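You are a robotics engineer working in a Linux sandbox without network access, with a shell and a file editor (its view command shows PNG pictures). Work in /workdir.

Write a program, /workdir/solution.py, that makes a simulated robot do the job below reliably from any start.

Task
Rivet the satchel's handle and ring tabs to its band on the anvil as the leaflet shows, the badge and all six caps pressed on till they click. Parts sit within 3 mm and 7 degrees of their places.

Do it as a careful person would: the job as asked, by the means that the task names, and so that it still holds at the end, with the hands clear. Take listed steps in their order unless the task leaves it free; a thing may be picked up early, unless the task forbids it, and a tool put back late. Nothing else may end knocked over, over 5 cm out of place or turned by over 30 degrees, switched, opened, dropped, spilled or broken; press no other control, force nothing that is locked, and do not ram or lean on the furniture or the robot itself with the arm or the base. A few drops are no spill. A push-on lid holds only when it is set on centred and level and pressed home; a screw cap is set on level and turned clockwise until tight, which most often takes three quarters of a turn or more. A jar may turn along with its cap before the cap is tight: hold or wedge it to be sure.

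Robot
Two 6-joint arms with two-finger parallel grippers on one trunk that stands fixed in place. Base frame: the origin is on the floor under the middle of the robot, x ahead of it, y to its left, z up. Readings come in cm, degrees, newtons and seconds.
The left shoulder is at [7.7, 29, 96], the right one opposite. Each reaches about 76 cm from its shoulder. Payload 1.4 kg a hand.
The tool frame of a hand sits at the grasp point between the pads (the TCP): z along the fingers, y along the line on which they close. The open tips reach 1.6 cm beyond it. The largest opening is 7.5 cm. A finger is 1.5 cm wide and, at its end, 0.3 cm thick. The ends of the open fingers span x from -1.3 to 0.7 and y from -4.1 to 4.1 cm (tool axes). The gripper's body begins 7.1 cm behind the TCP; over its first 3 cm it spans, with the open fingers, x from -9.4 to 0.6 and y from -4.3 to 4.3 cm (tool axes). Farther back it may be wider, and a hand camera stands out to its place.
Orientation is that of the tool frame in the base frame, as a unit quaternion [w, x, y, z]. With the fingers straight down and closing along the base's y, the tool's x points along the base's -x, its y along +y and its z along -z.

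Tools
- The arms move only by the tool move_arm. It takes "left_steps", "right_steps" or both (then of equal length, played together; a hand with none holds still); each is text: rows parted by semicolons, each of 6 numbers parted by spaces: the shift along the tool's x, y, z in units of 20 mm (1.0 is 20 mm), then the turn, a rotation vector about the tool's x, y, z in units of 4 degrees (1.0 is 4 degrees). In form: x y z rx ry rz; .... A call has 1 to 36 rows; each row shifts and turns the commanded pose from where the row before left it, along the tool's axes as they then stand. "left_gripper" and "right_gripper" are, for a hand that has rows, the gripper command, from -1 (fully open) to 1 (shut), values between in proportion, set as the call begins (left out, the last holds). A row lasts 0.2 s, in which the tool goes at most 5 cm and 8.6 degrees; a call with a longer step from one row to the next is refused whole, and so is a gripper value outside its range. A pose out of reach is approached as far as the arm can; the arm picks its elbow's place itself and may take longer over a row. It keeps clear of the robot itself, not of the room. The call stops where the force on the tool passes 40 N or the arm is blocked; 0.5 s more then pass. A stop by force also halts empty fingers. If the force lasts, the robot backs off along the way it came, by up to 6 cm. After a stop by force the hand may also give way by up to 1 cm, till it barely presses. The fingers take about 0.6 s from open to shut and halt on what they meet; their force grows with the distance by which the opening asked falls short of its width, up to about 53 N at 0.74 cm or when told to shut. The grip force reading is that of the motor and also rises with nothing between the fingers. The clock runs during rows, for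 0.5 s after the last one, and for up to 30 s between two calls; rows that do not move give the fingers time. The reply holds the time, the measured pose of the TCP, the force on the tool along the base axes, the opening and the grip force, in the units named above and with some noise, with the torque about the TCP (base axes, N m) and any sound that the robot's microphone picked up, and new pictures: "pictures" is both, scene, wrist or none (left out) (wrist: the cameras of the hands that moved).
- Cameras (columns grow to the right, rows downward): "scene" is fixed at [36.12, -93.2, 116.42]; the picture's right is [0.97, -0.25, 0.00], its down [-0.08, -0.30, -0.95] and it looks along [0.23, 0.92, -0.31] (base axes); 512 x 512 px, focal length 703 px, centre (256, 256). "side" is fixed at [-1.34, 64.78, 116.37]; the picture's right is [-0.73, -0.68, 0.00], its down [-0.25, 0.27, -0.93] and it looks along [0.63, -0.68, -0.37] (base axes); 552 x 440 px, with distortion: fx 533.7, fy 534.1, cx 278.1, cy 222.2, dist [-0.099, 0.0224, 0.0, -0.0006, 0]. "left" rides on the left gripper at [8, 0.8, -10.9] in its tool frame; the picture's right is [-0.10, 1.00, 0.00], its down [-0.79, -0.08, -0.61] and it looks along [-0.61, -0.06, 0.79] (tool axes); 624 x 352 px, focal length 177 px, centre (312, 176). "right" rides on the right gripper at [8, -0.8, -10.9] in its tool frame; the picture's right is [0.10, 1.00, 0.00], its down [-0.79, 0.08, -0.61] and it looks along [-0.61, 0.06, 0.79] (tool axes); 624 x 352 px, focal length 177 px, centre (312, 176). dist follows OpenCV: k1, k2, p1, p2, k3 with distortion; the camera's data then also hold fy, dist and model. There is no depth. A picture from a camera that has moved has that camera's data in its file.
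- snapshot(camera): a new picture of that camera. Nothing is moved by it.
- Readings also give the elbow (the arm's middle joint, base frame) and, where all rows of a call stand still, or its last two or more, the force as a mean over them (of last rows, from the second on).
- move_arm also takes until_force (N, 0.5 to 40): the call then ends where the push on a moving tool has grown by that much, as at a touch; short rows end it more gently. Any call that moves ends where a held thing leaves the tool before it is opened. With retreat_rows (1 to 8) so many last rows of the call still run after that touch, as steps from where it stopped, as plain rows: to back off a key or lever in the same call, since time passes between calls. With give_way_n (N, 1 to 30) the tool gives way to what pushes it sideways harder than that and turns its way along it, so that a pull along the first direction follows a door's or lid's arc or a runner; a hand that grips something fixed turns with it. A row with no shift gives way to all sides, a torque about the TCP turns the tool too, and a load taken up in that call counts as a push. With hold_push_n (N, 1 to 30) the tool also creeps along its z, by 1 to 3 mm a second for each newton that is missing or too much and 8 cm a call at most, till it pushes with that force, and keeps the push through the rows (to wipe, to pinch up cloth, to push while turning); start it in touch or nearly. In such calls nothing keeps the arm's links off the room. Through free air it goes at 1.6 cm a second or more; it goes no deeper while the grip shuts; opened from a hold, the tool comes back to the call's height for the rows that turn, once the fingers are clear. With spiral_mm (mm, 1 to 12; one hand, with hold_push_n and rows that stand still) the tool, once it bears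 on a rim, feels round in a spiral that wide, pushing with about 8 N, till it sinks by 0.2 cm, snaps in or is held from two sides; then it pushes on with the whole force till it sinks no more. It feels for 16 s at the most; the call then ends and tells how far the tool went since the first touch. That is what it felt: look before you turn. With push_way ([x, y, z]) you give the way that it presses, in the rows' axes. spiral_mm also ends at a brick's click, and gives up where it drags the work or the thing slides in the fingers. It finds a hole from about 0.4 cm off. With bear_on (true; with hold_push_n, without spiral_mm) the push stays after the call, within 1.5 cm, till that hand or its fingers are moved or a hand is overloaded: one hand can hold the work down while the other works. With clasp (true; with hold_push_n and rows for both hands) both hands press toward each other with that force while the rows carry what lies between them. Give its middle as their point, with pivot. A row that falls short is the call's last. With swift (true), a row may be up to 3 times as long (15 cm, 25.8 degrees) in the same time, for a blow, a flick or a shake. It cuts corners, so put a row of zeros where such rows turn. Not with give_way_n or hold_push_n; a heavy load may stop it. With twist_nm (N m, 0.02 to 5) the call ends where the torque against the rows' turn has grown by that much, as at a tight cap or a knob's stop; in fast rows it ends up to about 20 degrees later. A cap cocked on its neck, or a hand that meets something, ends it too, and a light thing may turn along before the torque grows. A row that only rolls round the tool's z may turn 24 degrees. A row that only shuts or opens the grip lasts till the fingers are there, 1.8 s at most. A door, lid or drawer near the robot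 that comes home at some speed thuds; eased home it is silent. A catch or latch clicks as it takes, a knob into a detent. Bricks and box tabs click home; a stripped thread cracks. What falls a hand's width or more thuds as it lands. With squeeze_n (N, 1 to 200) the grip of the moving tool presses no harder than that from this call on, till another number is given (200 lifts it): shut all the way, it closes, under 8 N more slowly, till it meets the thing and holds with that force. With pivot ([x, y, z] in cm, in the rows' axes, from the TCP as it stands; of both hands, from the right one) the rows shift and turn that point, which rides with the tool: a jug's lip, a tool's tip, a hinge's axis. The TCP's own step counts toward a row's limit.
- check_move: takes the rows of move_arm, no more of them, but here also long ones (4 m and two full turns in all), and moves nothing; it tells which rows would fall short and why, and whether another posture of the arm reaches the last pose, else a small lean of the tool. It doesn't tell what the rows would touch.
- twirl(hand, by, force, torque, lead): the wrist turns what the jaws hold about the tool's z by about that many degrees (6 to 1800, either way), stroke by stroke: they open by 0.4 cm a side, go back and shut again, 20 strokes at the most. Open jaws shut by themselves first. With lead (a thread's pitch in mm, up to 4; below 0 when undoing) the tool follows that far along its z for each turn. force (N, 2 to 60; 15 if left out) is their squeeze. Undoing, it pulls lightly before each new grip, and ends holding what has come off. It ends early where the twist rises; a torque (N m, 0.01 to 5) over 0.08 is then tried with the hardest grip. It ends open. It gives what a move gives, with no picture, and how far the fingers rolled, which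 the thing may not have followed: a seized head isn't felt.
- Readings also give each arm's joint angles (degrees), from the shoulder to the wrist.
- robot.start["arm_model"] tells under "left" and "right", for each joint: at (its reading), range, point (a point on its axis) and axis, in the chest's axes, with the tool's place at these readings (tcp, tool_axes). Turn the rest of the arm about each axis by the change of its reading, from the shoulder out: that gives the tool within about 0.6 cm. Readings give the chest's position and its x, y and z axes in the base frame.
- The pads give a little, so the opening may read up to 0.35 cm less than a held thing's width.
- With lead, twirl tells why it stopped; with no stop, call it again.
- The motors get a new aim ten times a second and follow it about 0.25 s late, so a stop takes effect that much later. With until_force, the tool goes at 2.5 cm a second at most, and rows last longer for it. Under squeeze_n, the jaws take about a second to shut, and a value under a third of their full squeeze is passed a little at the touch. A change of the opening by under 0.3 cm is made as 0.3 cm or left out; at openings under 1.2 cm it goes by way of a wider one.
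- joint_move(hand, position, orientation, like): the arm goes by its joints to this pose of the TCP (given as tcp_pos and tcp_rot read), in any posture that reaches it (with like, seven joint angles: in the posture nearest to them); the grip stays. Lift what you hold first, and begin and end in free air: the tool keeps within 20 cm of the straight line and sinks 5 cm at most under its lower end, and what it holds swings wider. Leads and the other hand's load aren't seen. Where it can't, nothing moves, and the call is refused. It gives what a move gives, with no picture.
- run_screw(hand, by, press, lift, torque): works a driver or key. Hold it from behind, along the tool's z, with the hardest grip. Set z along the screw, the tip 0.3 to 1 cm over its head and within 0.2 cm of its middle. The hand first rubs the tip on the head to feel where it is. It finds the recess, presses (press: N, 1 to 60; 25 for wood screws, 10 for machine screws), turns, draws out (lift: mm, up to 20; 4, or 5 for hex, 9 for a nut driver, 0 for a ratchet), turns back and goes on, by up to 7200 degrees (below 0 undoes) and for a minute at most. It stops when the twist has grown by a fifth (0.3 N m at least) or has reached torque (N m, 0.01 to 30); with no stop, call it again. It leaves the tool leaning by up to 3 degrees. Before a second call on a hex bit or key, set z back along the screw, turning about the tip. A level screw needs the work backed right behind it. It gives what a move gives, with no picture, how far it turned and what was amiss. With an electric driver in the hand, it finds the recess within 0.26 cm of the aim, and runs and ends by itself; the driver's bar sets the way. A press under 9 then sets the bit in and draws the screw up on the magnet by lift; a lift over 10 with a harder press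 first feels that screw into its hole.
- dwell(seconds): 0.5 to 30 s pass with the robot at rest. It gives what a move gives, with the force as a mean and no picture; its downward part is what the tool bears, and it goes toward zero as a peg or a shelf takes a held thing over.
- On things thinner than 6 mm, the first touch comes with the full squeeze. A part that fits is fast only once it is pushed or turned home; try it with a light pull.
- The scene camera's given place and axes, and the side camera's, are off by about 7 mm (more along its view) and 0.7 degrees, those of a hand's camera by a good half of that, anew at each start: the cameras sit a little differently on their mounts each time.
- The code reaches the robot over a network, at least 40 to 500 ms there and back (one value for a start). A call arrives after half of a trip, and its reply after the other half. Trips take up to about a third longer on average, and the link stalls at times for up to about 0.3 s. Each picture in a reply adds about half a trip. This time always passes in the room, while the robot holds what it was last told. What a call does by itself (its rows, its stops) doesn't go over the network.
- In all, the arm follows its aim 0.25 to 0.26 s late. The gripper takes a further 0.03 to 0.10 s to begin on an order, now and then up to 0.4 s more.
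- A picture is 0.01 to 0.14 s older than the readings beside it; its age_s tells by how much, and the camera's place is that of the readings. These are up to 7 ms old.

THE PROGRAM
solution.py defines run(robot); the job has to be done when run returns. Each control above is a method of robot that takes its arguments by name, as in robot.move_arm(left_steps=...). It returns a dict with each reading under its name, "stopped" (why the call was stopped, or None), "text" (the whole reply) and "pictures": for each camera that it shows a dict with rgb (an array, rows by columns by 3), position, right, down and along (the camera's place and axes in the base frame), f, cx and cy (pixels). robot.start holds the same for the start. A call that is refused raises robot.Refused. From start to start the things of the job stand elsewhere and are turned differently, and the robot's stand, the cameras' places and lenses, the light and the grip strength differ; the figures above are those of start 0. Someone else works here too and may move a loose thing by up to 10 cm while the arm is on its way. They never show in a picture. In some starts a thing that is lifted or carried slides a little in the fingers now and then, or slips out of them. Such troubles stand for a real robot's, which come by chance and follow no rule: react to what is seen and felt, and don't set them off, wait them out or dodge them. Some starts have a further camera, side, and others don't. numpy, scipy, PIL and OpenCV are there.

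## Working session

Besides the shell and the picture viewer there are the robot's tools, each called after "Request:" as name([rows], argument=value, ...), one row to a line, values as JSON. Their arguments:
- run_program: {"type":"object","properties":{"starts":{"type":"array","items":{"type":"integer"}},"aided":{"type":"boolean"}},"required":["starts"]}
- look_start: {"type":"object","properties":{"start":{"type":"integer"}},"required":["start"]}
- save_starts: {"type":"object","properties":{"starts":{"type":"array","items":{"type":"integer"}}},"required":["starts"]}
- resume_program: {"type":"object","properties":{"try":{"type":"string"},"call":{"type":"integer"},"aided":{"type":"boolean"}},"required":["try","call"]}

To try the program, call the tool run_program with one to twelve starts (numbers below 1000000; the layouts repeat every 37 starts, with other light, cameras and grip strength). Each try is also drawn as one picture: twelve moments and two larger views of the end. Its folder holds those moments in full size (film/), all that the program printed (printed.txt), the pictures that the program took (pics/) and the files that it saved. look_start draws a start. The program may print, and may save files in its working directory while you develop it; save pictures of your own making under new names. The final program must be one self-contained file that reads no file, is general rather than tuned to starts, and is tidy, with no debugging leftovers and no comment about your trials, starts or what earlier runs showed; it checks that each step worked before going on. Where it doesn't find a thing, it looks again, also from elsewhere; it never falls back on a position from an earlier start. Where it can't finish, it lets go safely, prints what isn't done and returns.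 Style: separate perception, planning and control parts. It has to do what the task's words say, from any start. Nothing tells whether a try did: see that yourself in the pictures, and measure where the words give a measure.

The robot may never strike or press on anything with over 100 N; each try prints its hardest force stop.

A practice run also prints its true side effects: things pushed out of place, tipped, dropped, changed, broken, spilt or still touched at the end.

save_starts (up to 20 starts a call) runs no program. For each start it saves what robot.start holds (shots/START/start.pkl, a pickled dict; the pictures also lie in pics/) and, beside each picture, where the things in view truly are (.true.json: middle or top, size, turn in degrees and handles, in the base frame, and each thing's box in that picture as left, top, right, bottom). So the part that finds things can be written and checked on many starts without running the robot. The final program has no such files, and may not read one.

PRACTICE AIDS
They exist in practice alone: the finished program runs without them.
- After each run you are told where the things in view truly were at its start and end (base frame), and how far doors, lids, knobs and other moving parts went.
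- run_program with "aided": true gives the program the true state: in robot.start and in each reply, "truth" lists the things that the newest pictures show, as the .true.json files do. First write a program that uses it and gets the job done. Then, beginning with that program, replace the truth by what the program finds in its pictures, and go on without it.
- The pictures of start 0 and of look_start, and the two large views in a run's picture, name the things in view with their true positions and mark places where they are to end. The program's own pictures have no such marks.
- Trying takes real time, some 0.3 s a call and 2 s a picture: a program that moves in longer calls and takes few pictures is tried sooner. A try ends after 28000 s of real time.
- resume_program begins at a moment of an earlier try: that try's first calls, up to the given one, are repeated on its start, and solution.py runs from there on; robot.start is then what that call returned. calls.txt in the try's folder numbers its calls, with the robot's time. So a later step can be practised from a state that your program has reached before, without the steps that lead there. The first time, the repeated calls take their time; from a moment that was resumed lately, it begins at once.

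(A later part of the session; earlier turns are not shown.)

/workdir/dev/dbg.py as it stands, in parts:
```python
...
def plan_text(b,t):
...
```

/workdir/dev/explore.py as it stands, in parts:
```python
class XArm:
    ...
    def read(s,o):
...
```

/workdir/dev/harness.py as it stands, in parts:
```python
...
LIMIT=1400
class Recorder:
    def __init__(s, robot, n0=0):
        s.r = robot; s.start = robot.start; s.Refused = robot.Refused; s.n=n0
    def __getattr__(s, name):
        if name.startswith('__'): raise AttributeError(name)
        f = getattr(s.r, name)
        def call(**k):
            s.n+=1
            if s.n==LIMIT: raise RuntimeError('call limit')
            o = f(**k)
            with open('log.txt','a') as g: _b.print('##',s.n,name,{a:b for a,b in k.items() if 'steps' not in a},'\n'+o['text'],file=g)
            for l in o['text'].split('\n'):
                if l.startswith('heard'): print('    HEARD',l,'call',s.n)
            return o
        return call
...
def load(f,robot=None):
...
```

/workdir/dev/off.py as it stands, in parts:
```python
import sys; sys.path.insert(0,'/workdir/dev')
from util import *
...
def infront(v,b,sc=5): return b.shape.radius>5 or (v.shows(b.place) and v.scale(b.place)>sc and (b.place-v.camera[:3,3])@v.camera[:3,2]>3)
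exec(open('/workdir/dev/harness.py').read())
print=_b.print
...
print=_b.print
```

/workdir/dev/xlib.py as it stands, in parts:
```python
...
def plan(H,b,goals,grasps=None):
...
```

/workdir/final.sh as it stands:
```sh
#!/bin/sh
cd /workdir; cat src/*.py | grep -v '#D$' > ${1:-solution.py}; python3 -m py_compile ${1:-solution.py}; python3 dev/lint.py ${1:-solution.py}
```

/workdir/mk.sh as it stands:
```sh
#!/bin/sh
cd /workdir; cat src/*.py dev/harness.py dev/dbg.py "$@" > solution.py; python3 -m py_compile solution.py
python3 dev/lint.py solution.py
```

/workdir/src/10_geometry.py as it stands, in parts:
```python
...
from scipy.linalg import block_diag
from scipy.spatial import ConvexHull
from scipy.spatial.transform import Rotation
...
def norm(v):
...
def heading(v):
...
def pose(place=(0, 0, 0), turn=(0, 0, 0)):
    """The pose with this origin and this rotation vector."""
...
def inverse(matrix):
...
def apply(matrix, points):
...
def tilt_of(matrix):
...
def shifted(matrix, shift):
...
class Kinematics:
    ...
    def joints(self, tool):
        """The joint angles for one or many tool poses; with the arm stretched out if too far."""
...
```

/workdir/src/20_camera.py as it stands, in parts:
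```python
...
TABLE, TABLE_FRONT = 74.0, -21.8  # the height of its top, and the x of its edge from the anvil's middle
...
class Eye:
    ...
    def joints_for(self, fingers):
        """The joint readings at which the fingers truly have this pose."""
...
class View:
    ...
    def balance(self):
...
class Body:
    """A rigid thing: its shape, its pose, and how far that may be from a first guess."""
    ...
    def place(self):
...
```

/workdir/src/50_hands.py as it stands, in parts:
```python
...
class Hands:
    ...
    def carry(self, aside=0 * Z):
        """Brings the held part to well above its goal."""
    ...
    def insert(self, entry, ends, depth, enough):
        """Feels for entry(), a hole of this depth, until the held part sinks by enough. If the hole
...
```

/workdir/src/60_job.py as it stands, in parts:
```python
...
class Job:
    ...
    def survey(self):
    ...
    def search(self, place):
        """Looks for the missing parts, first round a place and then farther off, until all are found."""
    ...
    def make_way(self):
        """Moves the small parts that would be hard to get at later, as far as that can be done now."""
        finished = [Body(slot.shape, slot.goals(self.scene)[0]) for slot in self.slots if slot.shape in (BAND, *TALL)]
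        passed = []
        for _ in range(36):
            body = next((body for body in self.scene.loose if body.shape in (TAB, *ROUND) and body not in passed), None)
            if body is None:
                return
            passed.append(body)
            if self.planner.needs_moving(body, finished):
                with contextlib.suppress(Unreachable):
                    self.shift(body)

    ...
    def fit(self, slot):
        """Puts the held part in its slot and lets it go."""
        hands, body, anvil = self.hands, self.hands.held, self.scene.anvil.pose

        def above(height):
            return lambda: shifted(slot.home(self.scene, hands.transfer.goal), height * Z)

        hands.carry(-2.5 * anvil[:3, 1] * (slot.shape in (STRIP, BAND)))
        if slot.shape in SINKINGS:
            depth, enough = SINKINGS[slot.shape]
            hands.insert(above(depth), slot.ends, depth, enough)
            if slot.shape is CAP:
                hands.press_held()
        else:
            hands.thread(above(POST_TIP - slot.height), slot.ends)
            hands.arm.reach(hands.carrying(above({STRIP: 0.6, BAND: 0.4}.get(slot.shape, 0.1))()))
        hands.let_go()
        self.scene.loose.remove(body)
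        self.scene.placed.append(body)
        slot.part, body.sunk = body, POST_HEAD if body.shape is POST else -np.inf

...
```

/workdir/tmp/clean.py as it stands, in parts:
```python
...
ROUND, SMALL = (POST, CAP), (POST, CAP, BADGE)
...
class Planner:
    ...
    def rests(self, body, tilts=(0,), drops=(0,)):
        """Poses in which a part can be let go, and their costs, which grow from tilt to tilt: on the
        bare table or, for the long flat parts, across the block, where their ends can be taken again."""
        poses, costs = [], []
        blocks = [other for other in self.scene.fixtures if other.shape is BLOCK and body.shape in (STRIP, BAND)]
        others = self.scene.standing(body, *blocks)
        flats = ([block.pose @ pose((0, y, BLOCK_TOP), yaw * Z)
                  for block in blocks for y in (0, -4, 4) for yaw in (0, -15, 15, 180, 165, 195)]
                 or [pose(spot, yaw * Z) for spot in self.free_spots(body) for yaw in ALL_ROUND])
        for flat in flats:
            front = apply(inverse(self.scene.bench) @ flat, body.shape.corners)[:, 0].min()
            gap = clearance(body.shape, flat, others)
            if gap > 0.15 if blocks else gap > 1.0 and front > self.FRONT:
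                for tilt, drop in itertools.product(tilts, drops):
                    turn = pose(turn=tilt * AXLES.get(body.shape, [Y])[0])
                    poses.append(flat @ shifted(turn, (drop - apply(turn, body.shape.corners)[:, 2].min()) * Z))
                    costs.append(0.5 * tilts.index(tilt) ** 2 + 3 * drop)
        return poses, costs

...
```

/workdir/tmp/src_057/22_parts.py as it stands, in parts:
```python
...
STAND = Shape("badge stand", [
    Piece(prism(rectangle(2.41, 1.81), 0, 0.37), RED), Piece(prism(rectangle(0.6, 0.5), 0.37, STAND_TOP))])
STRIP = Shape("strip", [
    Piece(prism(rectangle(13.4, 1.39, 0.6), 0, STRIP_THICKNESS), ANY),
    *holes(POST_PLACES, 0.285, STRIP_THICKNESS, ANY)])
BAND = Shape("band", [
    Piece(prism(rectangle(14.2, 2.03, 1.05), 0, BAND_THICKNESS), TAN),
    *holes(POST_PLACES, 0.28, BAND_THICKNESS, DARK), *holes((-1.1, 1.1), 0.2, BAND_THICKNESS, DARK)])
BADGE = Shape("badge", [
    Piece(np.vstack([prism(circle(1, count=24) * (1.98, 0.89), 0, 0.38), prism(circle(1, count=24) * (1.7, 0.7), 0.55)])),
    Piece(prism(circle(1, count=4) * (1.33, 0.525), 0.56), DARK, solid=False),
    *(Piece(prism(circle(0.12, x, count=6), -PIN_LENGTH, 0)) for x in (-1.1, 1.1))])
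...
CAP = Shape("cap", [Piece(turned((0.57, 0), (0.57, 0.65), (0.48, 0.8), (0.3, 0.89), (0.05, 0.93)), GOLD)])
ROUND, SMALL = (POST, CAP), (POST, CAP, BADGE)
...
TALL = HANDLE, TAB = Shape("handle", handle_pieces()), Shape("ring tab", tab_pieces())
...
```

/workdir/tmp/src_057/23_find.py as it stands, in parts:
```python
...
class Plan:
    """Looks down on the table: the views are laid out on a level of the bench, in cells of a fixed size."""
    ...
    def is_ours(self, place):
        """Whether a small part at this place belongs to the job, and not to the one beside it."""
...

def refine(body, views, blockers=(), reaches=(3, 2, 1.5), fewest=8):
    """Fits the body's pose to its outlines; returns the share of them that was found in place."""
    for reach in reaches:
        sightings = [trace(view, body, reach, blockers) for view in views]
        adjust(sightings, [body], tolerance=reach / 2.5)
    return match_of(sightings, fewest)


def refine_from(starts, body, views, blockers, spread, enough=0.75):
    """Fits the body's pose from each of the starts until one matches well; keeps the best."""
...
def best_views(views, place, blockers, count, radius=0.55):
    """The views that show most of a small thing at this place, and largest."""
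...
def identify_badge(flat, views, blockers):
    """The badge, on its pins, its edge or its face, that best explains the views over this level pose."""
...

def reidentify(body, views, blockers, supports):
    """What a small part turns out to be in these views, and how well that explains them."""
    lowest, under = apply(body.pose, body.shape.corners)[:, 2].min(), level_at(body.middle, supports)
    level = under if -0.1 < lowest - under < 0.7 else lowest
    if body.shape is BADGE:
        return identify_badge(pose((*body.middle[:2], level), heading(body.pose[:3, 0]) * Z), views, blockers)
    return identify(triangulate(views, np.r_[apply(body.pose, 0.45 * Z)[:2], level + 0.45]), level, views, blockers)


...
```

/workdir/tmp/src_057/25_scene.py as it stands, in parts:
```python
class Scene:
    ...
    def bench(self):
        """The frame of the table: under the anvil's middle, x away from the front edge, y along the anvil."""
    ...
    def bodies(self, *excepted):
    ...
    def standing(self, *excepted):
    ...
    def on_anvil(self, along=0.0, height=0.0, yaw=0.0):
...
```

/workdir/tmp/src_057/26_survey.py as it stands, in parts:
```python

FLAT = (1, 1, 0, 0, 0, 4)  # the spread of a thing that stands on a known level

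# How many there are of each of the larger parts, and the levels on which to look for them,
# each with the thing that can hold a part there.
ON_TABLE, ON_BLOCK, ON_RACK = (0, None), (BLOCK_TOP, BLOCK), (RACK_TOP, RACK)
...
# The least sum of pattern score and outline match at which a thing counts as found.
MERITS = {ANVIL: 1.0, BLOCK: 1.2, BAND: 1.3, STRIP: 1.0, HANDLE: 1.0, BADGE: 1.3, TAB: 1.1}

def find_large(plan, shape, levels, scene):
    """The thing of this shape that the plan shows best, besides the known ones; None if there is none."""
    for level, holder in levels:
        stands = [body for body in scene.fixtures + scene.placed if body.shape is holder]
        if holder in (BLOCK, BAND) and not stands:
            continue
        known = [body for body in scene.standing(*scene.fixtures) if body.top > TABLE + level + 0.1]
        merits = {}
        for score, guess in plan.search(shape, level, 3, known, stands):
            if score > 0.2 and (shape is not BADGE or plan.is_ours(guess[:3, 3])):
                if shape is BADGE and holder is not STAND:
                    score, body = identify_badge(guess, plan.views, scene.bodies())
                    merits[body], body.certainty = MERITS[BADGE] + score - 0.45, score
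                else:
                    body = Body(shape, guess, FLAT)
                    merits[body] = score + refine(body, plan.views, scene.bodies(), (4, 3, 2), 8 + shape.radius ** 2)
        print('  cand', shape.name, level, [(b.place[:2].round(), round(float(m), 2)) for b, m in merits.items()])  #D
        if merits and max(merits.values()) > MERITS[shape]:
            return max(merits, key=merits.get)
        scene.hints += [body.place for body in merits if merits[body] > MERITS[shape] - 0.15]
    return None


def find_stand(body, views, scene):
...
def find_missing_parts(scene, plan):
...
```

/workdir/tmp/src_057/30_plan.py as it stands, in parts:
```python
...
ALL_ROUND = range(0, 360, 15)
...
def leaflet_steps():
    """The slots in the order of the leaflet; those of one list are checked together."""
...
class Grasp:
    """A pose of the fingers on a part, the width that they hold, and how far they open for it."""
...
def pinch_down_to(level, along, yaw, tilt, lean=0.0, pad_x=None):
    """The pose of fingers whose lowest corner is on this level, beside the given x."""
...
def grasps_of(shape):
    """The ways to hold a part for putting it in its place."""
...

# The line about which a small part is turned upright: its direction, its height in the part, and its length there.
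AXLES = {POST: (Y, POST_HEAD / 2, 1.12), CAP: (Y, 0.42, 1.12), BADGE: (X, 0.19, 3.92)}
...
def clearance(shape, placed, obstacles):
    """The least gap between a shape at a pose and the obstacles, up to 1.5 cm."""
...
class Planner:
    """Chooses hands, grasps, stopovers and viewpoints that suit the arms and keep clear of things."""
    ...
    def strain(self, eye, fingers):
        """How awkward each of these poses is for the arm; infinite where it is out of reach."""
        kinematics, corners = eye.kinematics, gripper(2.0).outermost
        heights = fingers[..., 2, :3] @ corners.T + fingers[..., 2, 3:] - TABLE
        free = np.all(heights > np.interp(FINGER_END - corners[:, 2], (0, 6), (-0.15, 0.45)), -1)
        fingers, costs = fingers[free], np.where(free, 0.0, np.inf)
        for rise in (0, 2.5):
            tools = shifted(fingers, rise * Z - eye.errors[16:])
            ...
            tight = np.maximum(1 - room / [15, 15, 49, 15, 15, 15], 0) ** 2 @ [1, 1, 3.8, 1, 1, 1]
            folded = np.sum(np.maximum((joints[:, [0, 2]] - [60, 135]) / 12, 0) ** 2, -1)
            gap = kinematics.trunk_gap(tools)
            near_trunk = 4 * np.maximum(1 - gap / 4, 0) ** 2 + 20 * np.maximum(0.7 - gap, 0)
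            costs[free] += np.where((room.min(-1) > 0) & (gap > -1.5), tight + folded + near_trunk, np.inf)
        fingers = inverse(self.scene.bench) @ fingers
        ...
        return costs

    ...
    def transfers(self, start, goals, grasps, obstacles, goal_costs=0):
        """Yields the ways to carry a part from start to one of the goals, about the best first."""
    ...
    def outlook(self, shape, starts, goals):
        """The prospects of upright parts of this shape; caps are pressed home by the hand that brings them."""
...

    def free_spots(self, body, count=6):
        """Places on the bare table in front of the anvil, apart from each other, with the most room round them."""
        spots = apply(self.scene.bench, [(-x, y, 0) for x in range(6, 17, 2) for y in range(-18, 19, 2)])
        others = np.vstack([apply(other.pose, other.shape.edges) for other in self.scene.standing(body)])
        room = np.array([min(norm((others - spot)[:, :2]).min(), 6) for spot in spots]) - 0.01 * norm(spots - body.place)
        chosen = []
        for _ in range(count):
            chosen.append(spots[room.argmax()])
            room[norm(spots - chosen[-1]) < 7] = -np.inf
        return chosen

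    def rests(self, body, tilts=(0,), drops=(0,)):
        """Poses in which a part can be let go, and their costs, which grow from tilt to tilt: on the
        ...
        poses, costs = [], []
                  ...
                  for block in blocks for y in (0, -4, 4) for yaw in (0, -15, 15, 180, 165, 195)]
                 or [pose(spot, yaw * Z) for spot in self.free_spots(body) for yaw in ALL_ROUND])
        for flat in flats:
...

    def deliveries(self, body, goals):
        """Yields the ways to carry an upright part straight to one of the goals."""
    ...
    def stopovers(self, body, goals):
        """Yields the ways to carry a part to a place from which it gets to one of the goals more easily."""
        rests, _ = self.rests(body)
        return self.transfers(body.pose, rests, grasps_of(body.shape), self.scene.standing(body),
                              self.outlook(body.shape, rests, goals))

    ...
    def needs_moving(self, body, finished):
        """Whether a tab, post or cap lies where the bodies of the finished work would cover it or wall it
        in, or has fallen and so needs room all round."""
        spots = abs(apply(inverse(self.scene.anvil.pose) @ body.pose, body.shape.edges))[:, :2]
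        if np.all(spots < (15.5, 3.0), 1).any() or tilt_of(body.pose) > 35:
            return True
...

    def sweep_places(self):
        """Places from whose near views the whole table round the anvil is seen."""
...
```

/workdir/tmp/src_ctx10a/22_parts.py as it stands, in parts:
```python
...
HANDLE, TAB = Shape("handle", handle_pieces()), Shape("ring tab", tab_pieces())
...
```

View /workdir/tmp/a.png

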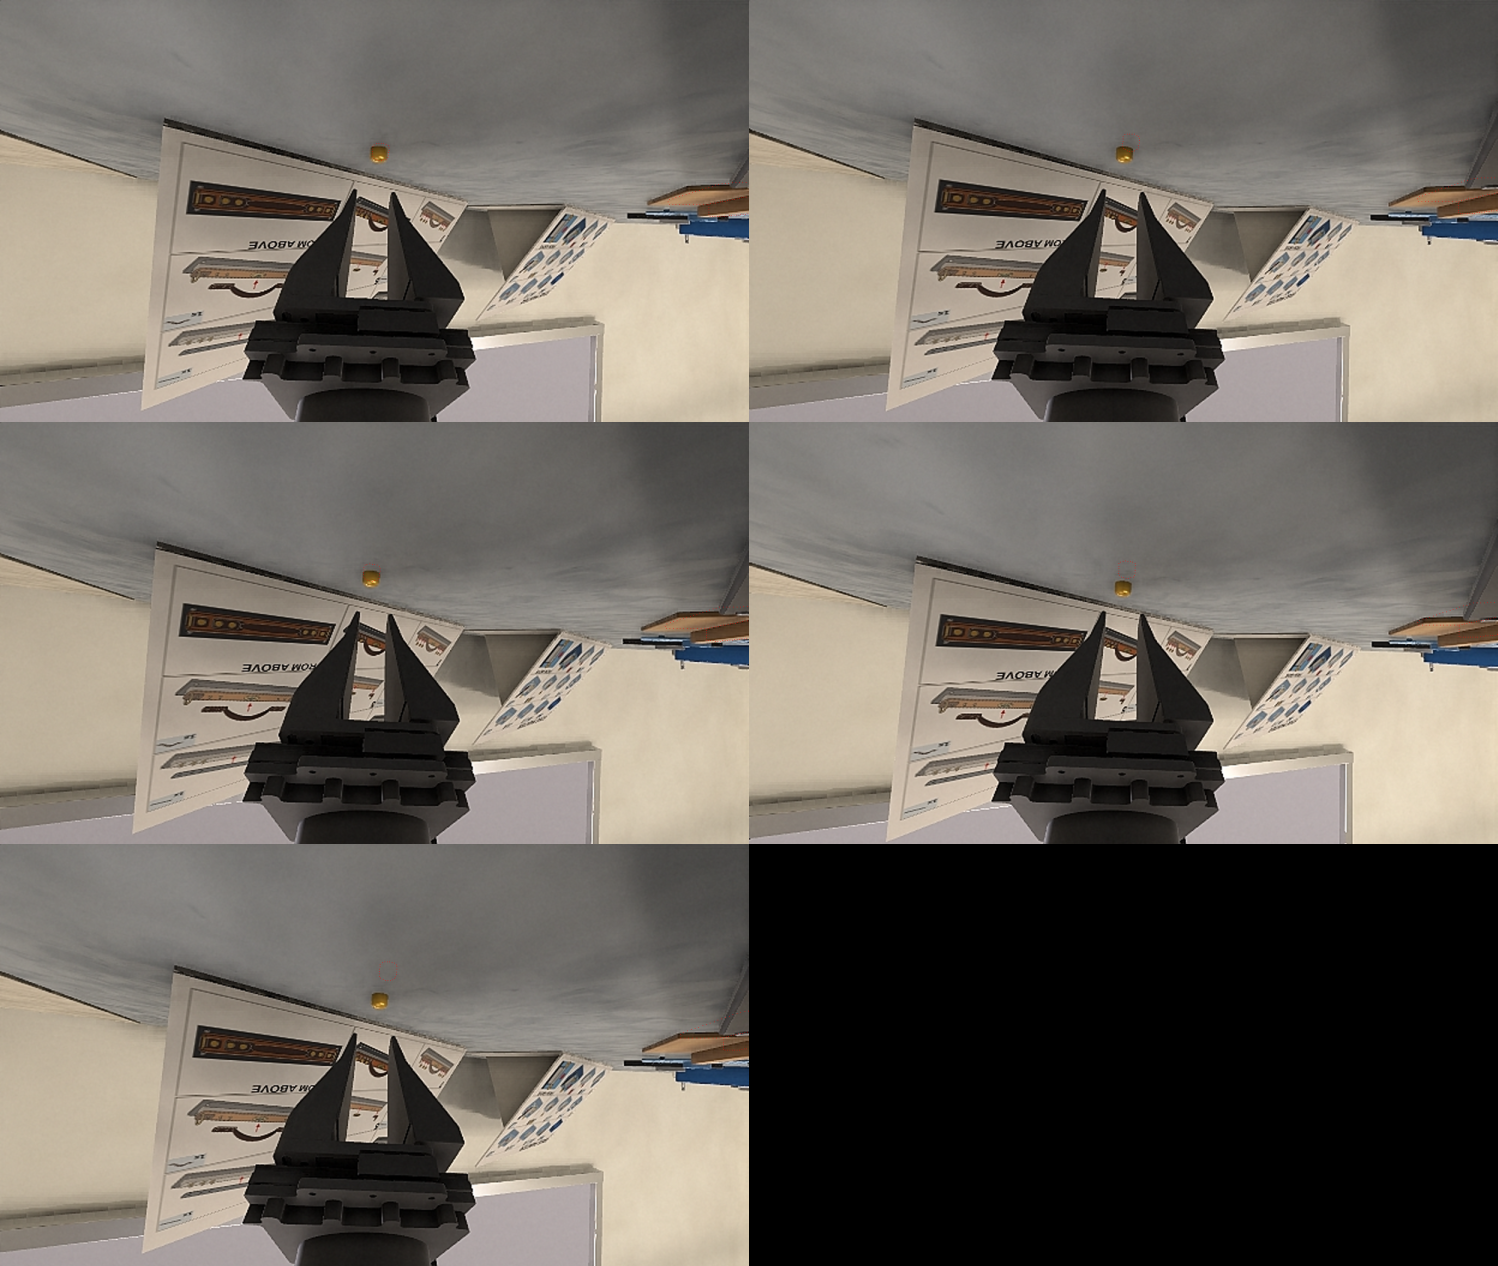

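```bash
cd /workdir; cp -r src tmp/src_060; python3 - <<'E'
import sys; sys.path.insert(0,'/workdir/dev'); from sub import sub
sub('10','from scipy.spatial import ConvexHull','from scipy.spatial import ConvexHull, KDTree')
# tabs
sub('26','BADGE: 1.3, TAB: 1.1}','BADGE: 1.3, TAB: 1.0}')
sub('26','''        known = [body for body in scene.standing(*scene.fixtures) if body.top > TABLE + level + 0.1]
        merits = {}
        for score, guess in plan.search(shape, level, 3, known, stands):
            if score > 0.2 and (shape is not BADGE or plan.is_ours(guess[:3, 3])):
                if shape is BADGE and holder is not STAND:
                    score, body = identify_badge(guess, plan.views, scene.bodies())
                    merits[body], body.certainty = MERITS[BADGE] + score - 0.45, score
                else:
                    body = Body(shape, guess, FLAT)
                    merits[body] = score + refine(body, plan.views, scene.bodies(), (4, 3, 2), 8 + shape.radius ** 2)
''','''        known = [body for body in scene.standing(*scene.fixtures) if body.top > TABLE + level + 0.1]
        merits = {}
        for score, guess in plan.search(shape, level, 12 if shape is TAB else 3, known, stands):
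            if score < 0.2 or shape is BADGE and not plan.is_ours(guess[:3, 3]):
                continue
            if shape is BADGE and holder is not STAND:
                score, body = identify_badge(guess, plan.views, scene.bodies())
                merits[body], body.certainty = MERITS[BADGE] + score - 0.45, score
            elif shape is TAB:
                match, body = identify_tab(guess, plan.views, scene.bodies())
                merits[body] = score + match
                if match > 0.75:
                    break
            else:
                body = Body(shape, guess, FLAT)
                merits[body] = score + refine(body, plan.views, scene.bodies(), (4, 3, 2), 8 + shape.radius ** 2)
''')
sub('26','''for b, m in merits.items()])  #D''','''for b, m in merits.items() if m > 0.8])  #D''')
sub('26','MERITS[shape] - 0.15]','MERITS[shape] - 0.12]')
sub('23','''def reidentify(''','''def identify_tab(guess, views, blockers):
    """The ring tab near this guess that best explains the views, and how well it does."""
    tab, views = Body(TAB, guess, FLAT), best_views(views, guess[:3, 3] + Z, blockers, 8, 1.3)
    match = refine(tab, views, blockers, (4, 3, 2), 15) if views else 0
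    if 0.35 < match < 0.75:
        match = refine_from([tab.pose @ pose(turn=yaw * Z) for yaw in (0, -20, 20)], tab, views, blockers, FLAT)
    twins = [other for other in blockers if other.shape is TAB and other.holder is None]
    return match * all(norm(other.middle - tab.middle) > 2 for other in twins), tab


def reidentify(''')
sub('26','''FLAT = (1, 1, 0, 0, 0, 4)  # the spread of a thing that stands on a known level

''','')
sub('23','''def refine(body,''','''FLAT = (1, 1, 0, 0, 0, 4)  # the spread of a thing that stands on a known level


def refine(body,''')
# reach
sub('30','''            folded = np.sum(np.maximum((joints[:, [0, 2]] - [60, 135]) / 12, 0) ** 2, -1)
''','''            folded = np.sum(np.maximum((joints[:, [0, 2]] - [60, 135]) / 12, 0) ** 2, -1)
            stretched = 0.12 * np.maximum(32 - joints[:, 2], 0) ** 2  # the arm then sways
''')
sub('30','''np.where((room.min(-1) > 0) & (gap > -1.5), tight + folded + near_trunk, np.inf)''','''np.where((room.min(-1) > 0) & (gap > -1.5), tight + folded + stretched + near_trunk, np.inf)''')
sub('30','''# The line about which a small''','''# High grips that reach the farthest caps, but are too weak for pressing them on.
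CAP_FETCHES = [Grasp(pinch_down_to(0.35, 0, yaw, 51.5), 1.14, 2.1, 6) for yaw in range(0, 360, 5)]

# The line about which a small''')
sub('30','''        rests, _ = self.rests(body)
        return self.transfers(body.pose, rests, grasps_of(body.shape), self.scene.standing(body),
                              self.outlook(body.shape, rests, goals))''','''        rests, _ = self.rests(body)
        grasps = grasps_of(body.shape) + CAP_FETCHES * (body.shape is CAP)
        return self.transfers(body.pose, rests, grasps, self.scene.standing(body), self.outlook(body.shape, rests, goals))''')
# handle
sub('30','''    def free_spots(self, body, count=6):
        """Places on the bare table in front of the anvil, apart from each other, with the most room round them."""
        spots = apply(self.scene.bench, [(-x, y, 0) for x in range(6, 17, 2) for y in range(-18, 19, 2)])
        others = np.vstack([apply(other.pose, other.shape.edges) for other in self.scene.standing(body)])
        room = np.array([min(norm((others - spot)[:, :2]).min(), 6) for spot in spots]) - 0.01 * norm(spots - body.place)
        chosen = []
        for _ in range(count):
            chosen.append(spots[room.argmax()])
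            room[norm(spots - chosen[-1]) < 7] = -np.inf
        return chosen
''','''    def room(self, body, spots):
        """How far these spots are from the other things and from the borders of the free table, up to 6 cm."""
        others = np.vstack([apply(other.pose, other.shape.edges) for other in self.scene.standing(body)])
        depths = apply(inverse(self.scene.bench), spots)[..., 0]
        to_border = np.minimum(depths - self.FRONT, self.BACK - depths) + 2
        return np.minimum(KDTree(others[:, :2]).query(spots[..., :2])[0], np.minimum(to_border, 6))

    def free_spots(self, body):
        """Poses for a small part on the bare table in front of the anvil, in six places with the most room round them."""
        spots = apply(self.scene.bench, [(-x, y, 0) for x in range(6, 17, 2) for y in range(-18, 19, 2)])
        room, chosen = self.room(body, spots) - 0.01 * norm(spots - body.place), []
        for _ in range(6):
            chosen.append(spots[room.argmax()])
            room[norm(spots - chosen[-1]) < 7] = -np.inf
        return [pose(spot, yaw * Z) for spot in chosen for yaw in ALL_ROUND]

    def free_lanes(self, body):
        """The poses for the handle on the bare table that have the most room round them."""
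        poses = np.array([self.scene.bench @ pose((x, y, 0), yaw * Z) for x in (*range(-16, -7, 2), 8, 10, 12)
                          for y in range(-21, 16, 3) for yaw in ALL_ROUND])
        spines = poses[:, None, :3, 3] + np.arange(-10, 11)[:, None] * poses[:, None, :3, 0]
        return poses[np.argsort(-self.room(body, spines).min(1))[:40]]
''')
sub('30','''                 or [pose(spot, yaw * Z) for spot in self.free_spots(body) for yaw in ALL_ROUND])''','''                 or (self.free_lanes if body.shape.radius > 5 else self.free_spots)(body))''')
sub('30','"""The poses for the handle on the bare table','"""The poses for a long part on the bare table')
sub('30','''        """Whether a tab, post or cap lies where the bodies of the finished work would cover it or wall it
        in, or has fallen and so needs room all round."""
        spots = abs(apply(inverse(self.scene.anvil.pose) @ body.pose, body.shape.edges))[:, :2]
        if np.all(spots < (15.5, 3.0), 1).any() or tilt_of(body.pose) > 35:''','''        """Whether a part is in the way of the bodies of the finished work or would be walled in by them,
        or has fallen and so needs room all round."""
        spots = abs(apply(inverse(self.scene.anvil.pose) @ body.pose, body.shape.edges))[:, :2]
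        if np.all(spots < (15.5, 2.5 if body.shape is HANDLE else 3.0), 1).any() or tilt_of(body.pose) > 35:''')
sub('60','"""Moves the small parts that would be hard to get at later, as far as that can be done now."""','"""Moves the parts that are in the way or would be hard to get at later, as far as that can be done now."""')
sub('60','if body.shape in (TAB, *ROUND) and body not in passed), None)','if body.shape in (*TALL, *ROUND) and body not in passed), None)')
sub('60','''        hands, body, anvil = self.hands, self.hands.held, self.scene.anvil.pose
''','''        hands, body = self.hands, self.hands.held
''')
sub('60','''        hands.carry(-2.5 * anvil[:3, 1] * (slot.shape in (STRIP, BAND)))
''','''        hands.carry(self.planner.beside_posts(body, hands.transfer.goal) if slot.shape in (STRIP, BAND) else 0 * Z)
''')
sub('30','''    def sweep_places(self):''','''    def beside_posts(self, body, goal):
        """The shift from its goal at which a long flat part does not hide the posts, and keeps off the tall things."""
        tall = [other for other in self.scene.standing() if other.shape in TALL]
        return max((side * self.scene.bench[:3, 0] for side in (2.5, -2.5)),
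                   key=lambda shift: clearance(body.shape, shifted(goal, 2 * Z + shift), tall))

    def sweep_places(self):''')
E
./mk.sh; cat > tmp/f5.py <<'E'
exec(open('/workdir/dev/off.py').read())
import time
slots=[s for st in leaflet_steps() for s in st]
def goals(sc,sh): return [g for s in slots if s.shape is sh for g in s.goals(sc)]
S=load('/workdir/runs/060_start169/survey.pkl'); sc=S['sc']; P=Planner(sc,list({v.eye:0 for v in S['V']}))
fin=[Body(s.shape,s.goals(sc)[0]) for s in slots if s.shape in (BAND,*TALL)]
h=next(b for b in sc.loose if b.shape is HANDLE); t0=time.time()
print(P.needs_moving(h,fin), P.beside_posts(Body(STRIP,np.eye(4)),sc.on_anvil()), -2.5*sc.anvil.pose[:3,1])
for t in itertools.islice(P.stopovers(h,goals(sc,HANDLE)),4): print(plan_text(h,t),heading(t.goal[:3,0]),clearance(HANDLE,t.goal,sc.standing(h)))
print(time.time()-t0)
for b in sc.loose:
    if b.shape in (CAP,TAB) and b.place[0]>62:
        t=next(P.deliveries(b,goals(sc,b.shape)),None); s=next(P.stopovers(b,goals(sc,b.shape)),None); print(t and plan_text(b,t),'|',s and plan_text(b,s))
job=load('/workdir/runs/060_start162/end.pkl')['job']; sc=job.scene; P=job.planner; P.mishaps=[]
b=Body(CAP,pose((69.3,0.3,74))); sc.loose=[b]
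g=[s for s in job.slots if not s.done][0].goals(sc)
for t in itertools.islice(P.deliveries(b,g),2): print('direct',plan_text(b,t),t.crowding)
for t in itertools.islice(P.stopovers(b,g),0,40,8): print(plan_text(b,t),t.eye.joints_for(t.start@t.grasp.fingers))
S=load('/workdir/runs/060_start159/survey.pkl'); sc=S['sc']; V=S['V']; P=Planner(sc,list({v.eye:0 for v in V}))
for v in V: v.balance()
dprint=print
t0=time.time(); find_missing_parts(sc,Plan(V,sc.bench,[sc.anvil])); print(time.time()-t0)
for b in sc.loose:
    if b.shape is TAB:
        t=next(P.deliveries(b,goals(sc,b.shape)),None); s=next(P.stopovers(b,goals(sc,b.shape)),None); print(b.place,heading(b.pose[:3,0]),t and plan_text(b,t),'|',s and plan_text(b,s))
E
python3 tmp/f5.py
```

```text
True [-2.5   0.01  0.  ] [ 2.5  -0.01 -0.  ]
handle [47.7 -4.9 74. ]->[ 59.1 -27.5  74.3] right cost 1.1 tilt 16->16 az -27->-90 at [-0.1 -0.2  3.6] 89.69070139758348 1.5
handle [47.7 -4.9 74. ]->[ 59.1 -24.5  74.3] right cost 1.1 tilt 16->16 az -27->-90 at [-0.1 -0.2  3.6] 89.69070139758348 1.5
handle [47.7 -4.9 74. ]->[ 59.1 -27.5  74.3] right cost 1.2 tilt 15->15 az -27->-90 at [-0.  -0.2  3.6] 89.69070139758348 1.5
handle [47.7 -4.9 74. ]->[ 59.1 -27.5  74.3] right cost 1.2 tilt 18->18 az -27->-90 at [-0.2 -0.2  3.6] 89.69070139758348 1.5
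0.47577333450317383
ring tab [65.1 -3.1 74. ]->[47.3  5.7 77.1] left cost 5.7 tilt 50->50 az -34->-0 at [ 1.6 -0.1  1.8] | ring tab [65.1 -3.1 74. ]->[31.3 -0.3 74. ] left cost 5.7 tilt 50->50 az -34->-120 at [ 1.6 -0.1  1.8]
cap [ 67.4 -11.4  74. ]->[47.3  3.2 77.6] right cost 5.1 tilt 45->45 az 0->75 at [0.4 0.  0.6] | cap [ 67.4 -11.4  74. ]->[31.3  9.7 74. ] right cost 5.1 tilt 45->45 az 0->105 at [0.4 0.  0.6]
cap [ 64.7 -20.4  74. ]->[ 47.2 -18.5  77.6] right cost 0.7 tilt 35->35 az 0->90 at [0.3 0.  0.5] | cap [ 64.7 -20.4  74. ]->[31.3 -0.3 74. ] right cost 0.7 tilt 35->35 az 0->105 at [0.3 0.  0.5]
direct cap [69.3  0.3 74. ]->[52.  18.6 77.6] right cost 43.1 tilt 50->50 az 30->60 at [0.2 0.1 0.6] 1.9357683401576304
direct cap [69.3  0.3 74. ]->[52.  18.6 77.6] right cost 44.2 tilt 50->50 az 30->45 at [0.2 0.1 0.6] 3.3011832944293116
cap [69.3  0.3 74. ]->[42.  1. 74.] right cost 11.5 tilt 52->52 az 35->-25 at [0.3 0.2 0.9] [24.4  83.78 29.75 12.19 81.48 -7.83]
cap [69.3  0.3 74. ]->[42. 23. 74.] right cost 11.5 tilt 52->52 az 35->65 at [0.3 0.2 0.9] [24.4  83.78 29.75 12.19 81.48 -7.83]
cap [69.3  0.3 74. ]->[38.  7. 74.] right cost 11.5 tilt 52->52 az 35->65 at [0.3 0.2 0.9] [24.4  83.78 29.75 12.19 81.48 -7.83]
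cap [69.3  0.3 74. ]->[36. 27. 74.] right cost 11.6 tilt 52->52 az 35->80 at [0.3 0.2 0.9] [24.4  83.78 29.75 12.19 81.48 -7.83]
cap [69.3  0.3 74. ]->[36. 27. 74.] right cost 12.0 tilt 52->52 az 35->50 at [0.3 0.2 0.9] [24.4  83.78 29.75 12.19 81.48 -7.83]
  cand ring tab 0 [(array([39., 47.]), 0.82), (array([69.,  9.]), 1.09), (array([64., -5.]), 1.09)]
  cand ring tab 0 [(array([39., 47.]), 0.82), (array([64., -5.]), 1.09)]
17.928189516067505
[69.01  8.74 74.  ] 148.46173322301019 ring tab [69.   8.7 74. ]->[46.8 16.7 77.1] left cost 13.0 tilt 45->45 az -32->-90 at [1.2 0.  0.9] | ring tab [69.   8.7 74. ]->[30.9 -3.6 74. ] left cost 13.0 tilt 45->45 az -32->-135 at [1.2 0.  0.9]
[64.36 -5.37 74.  ] 126.04954298996772 ring tab [64.4 -5.4 74. ]->[46.8 16.7 77.1] right cost 8.2 tilt 53->53 az 36->0 at [ 1.6 -0.1  1.8] | ring tab [64.4 -5.4 74. ]->[36.8 14.5 74. ] right cost 1.9 tilt 45->45 az 36->45 at [ 1.6 -0.1  1.8]
```

```bash
cd /workdir; python3 - <<'E'
import sys; sys.path.insert(0,'/workdir/dev'); from sub import sub
sub('30','''                    poses.append(flat @ shifted(turn, (drop - apply(turn, body.shape.corners)[:, 2].min()) * Z))
''','''                    lowest = apply(turn, body.shape.corners)[:, 2].min() if body.shape in SMALL else 0
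                    poses.append(flat @ shifted(turn, (drop - lowest) * Z))
''')
E
grep -n "T0" dev/*.py | head -3; sed -i "s/if s.n==LIMIT: raise RuntimeError('call limit')/if not getattr(s,'cut',0) and (s.n==LIMIT or _time.time()-T0>5400): s.cut=1; raise RuntimeError('call limit')/" dev/harness.py; python3 - <<'E'
t=open('/workdir/dev/harness.py').read()
t=t.replace("not getattr(s,'cut',0)","not s.cut").replace("class Recorder:\n","class Recorder:\n    cut=0\n")
open('/workdir/dev/harness.py','w').write(t)
E
./mk.sh; ./final.sh tmp/clean.py; python3 tmp/f5.py | head -3
```

```text
dev/dbg.py:2:T0=_time.time()
dev/x8.py:30:    print('cpu',_time.process_time(),'real',_time.time()-T0,robot.n)
True [-2.5   0.01  0.  ] [ 2.5  -0.01 -0.  ]
handle [47.7 -4.9 74. ]->[ 59.1 -27.5  74. ] right cost 1.1 tilt 16->16 az -27->-90 at [-0.1 -0.2  3.6] 89.69070139758348 1.5
handle [47.7 -4.9 74. ]->[ 59.1 -24.5  74. ] right cost 1.1 tilt 16->16 az -27->-90 at [-0.1 -0.2  3.6] 89.69070139758348 1.5
```

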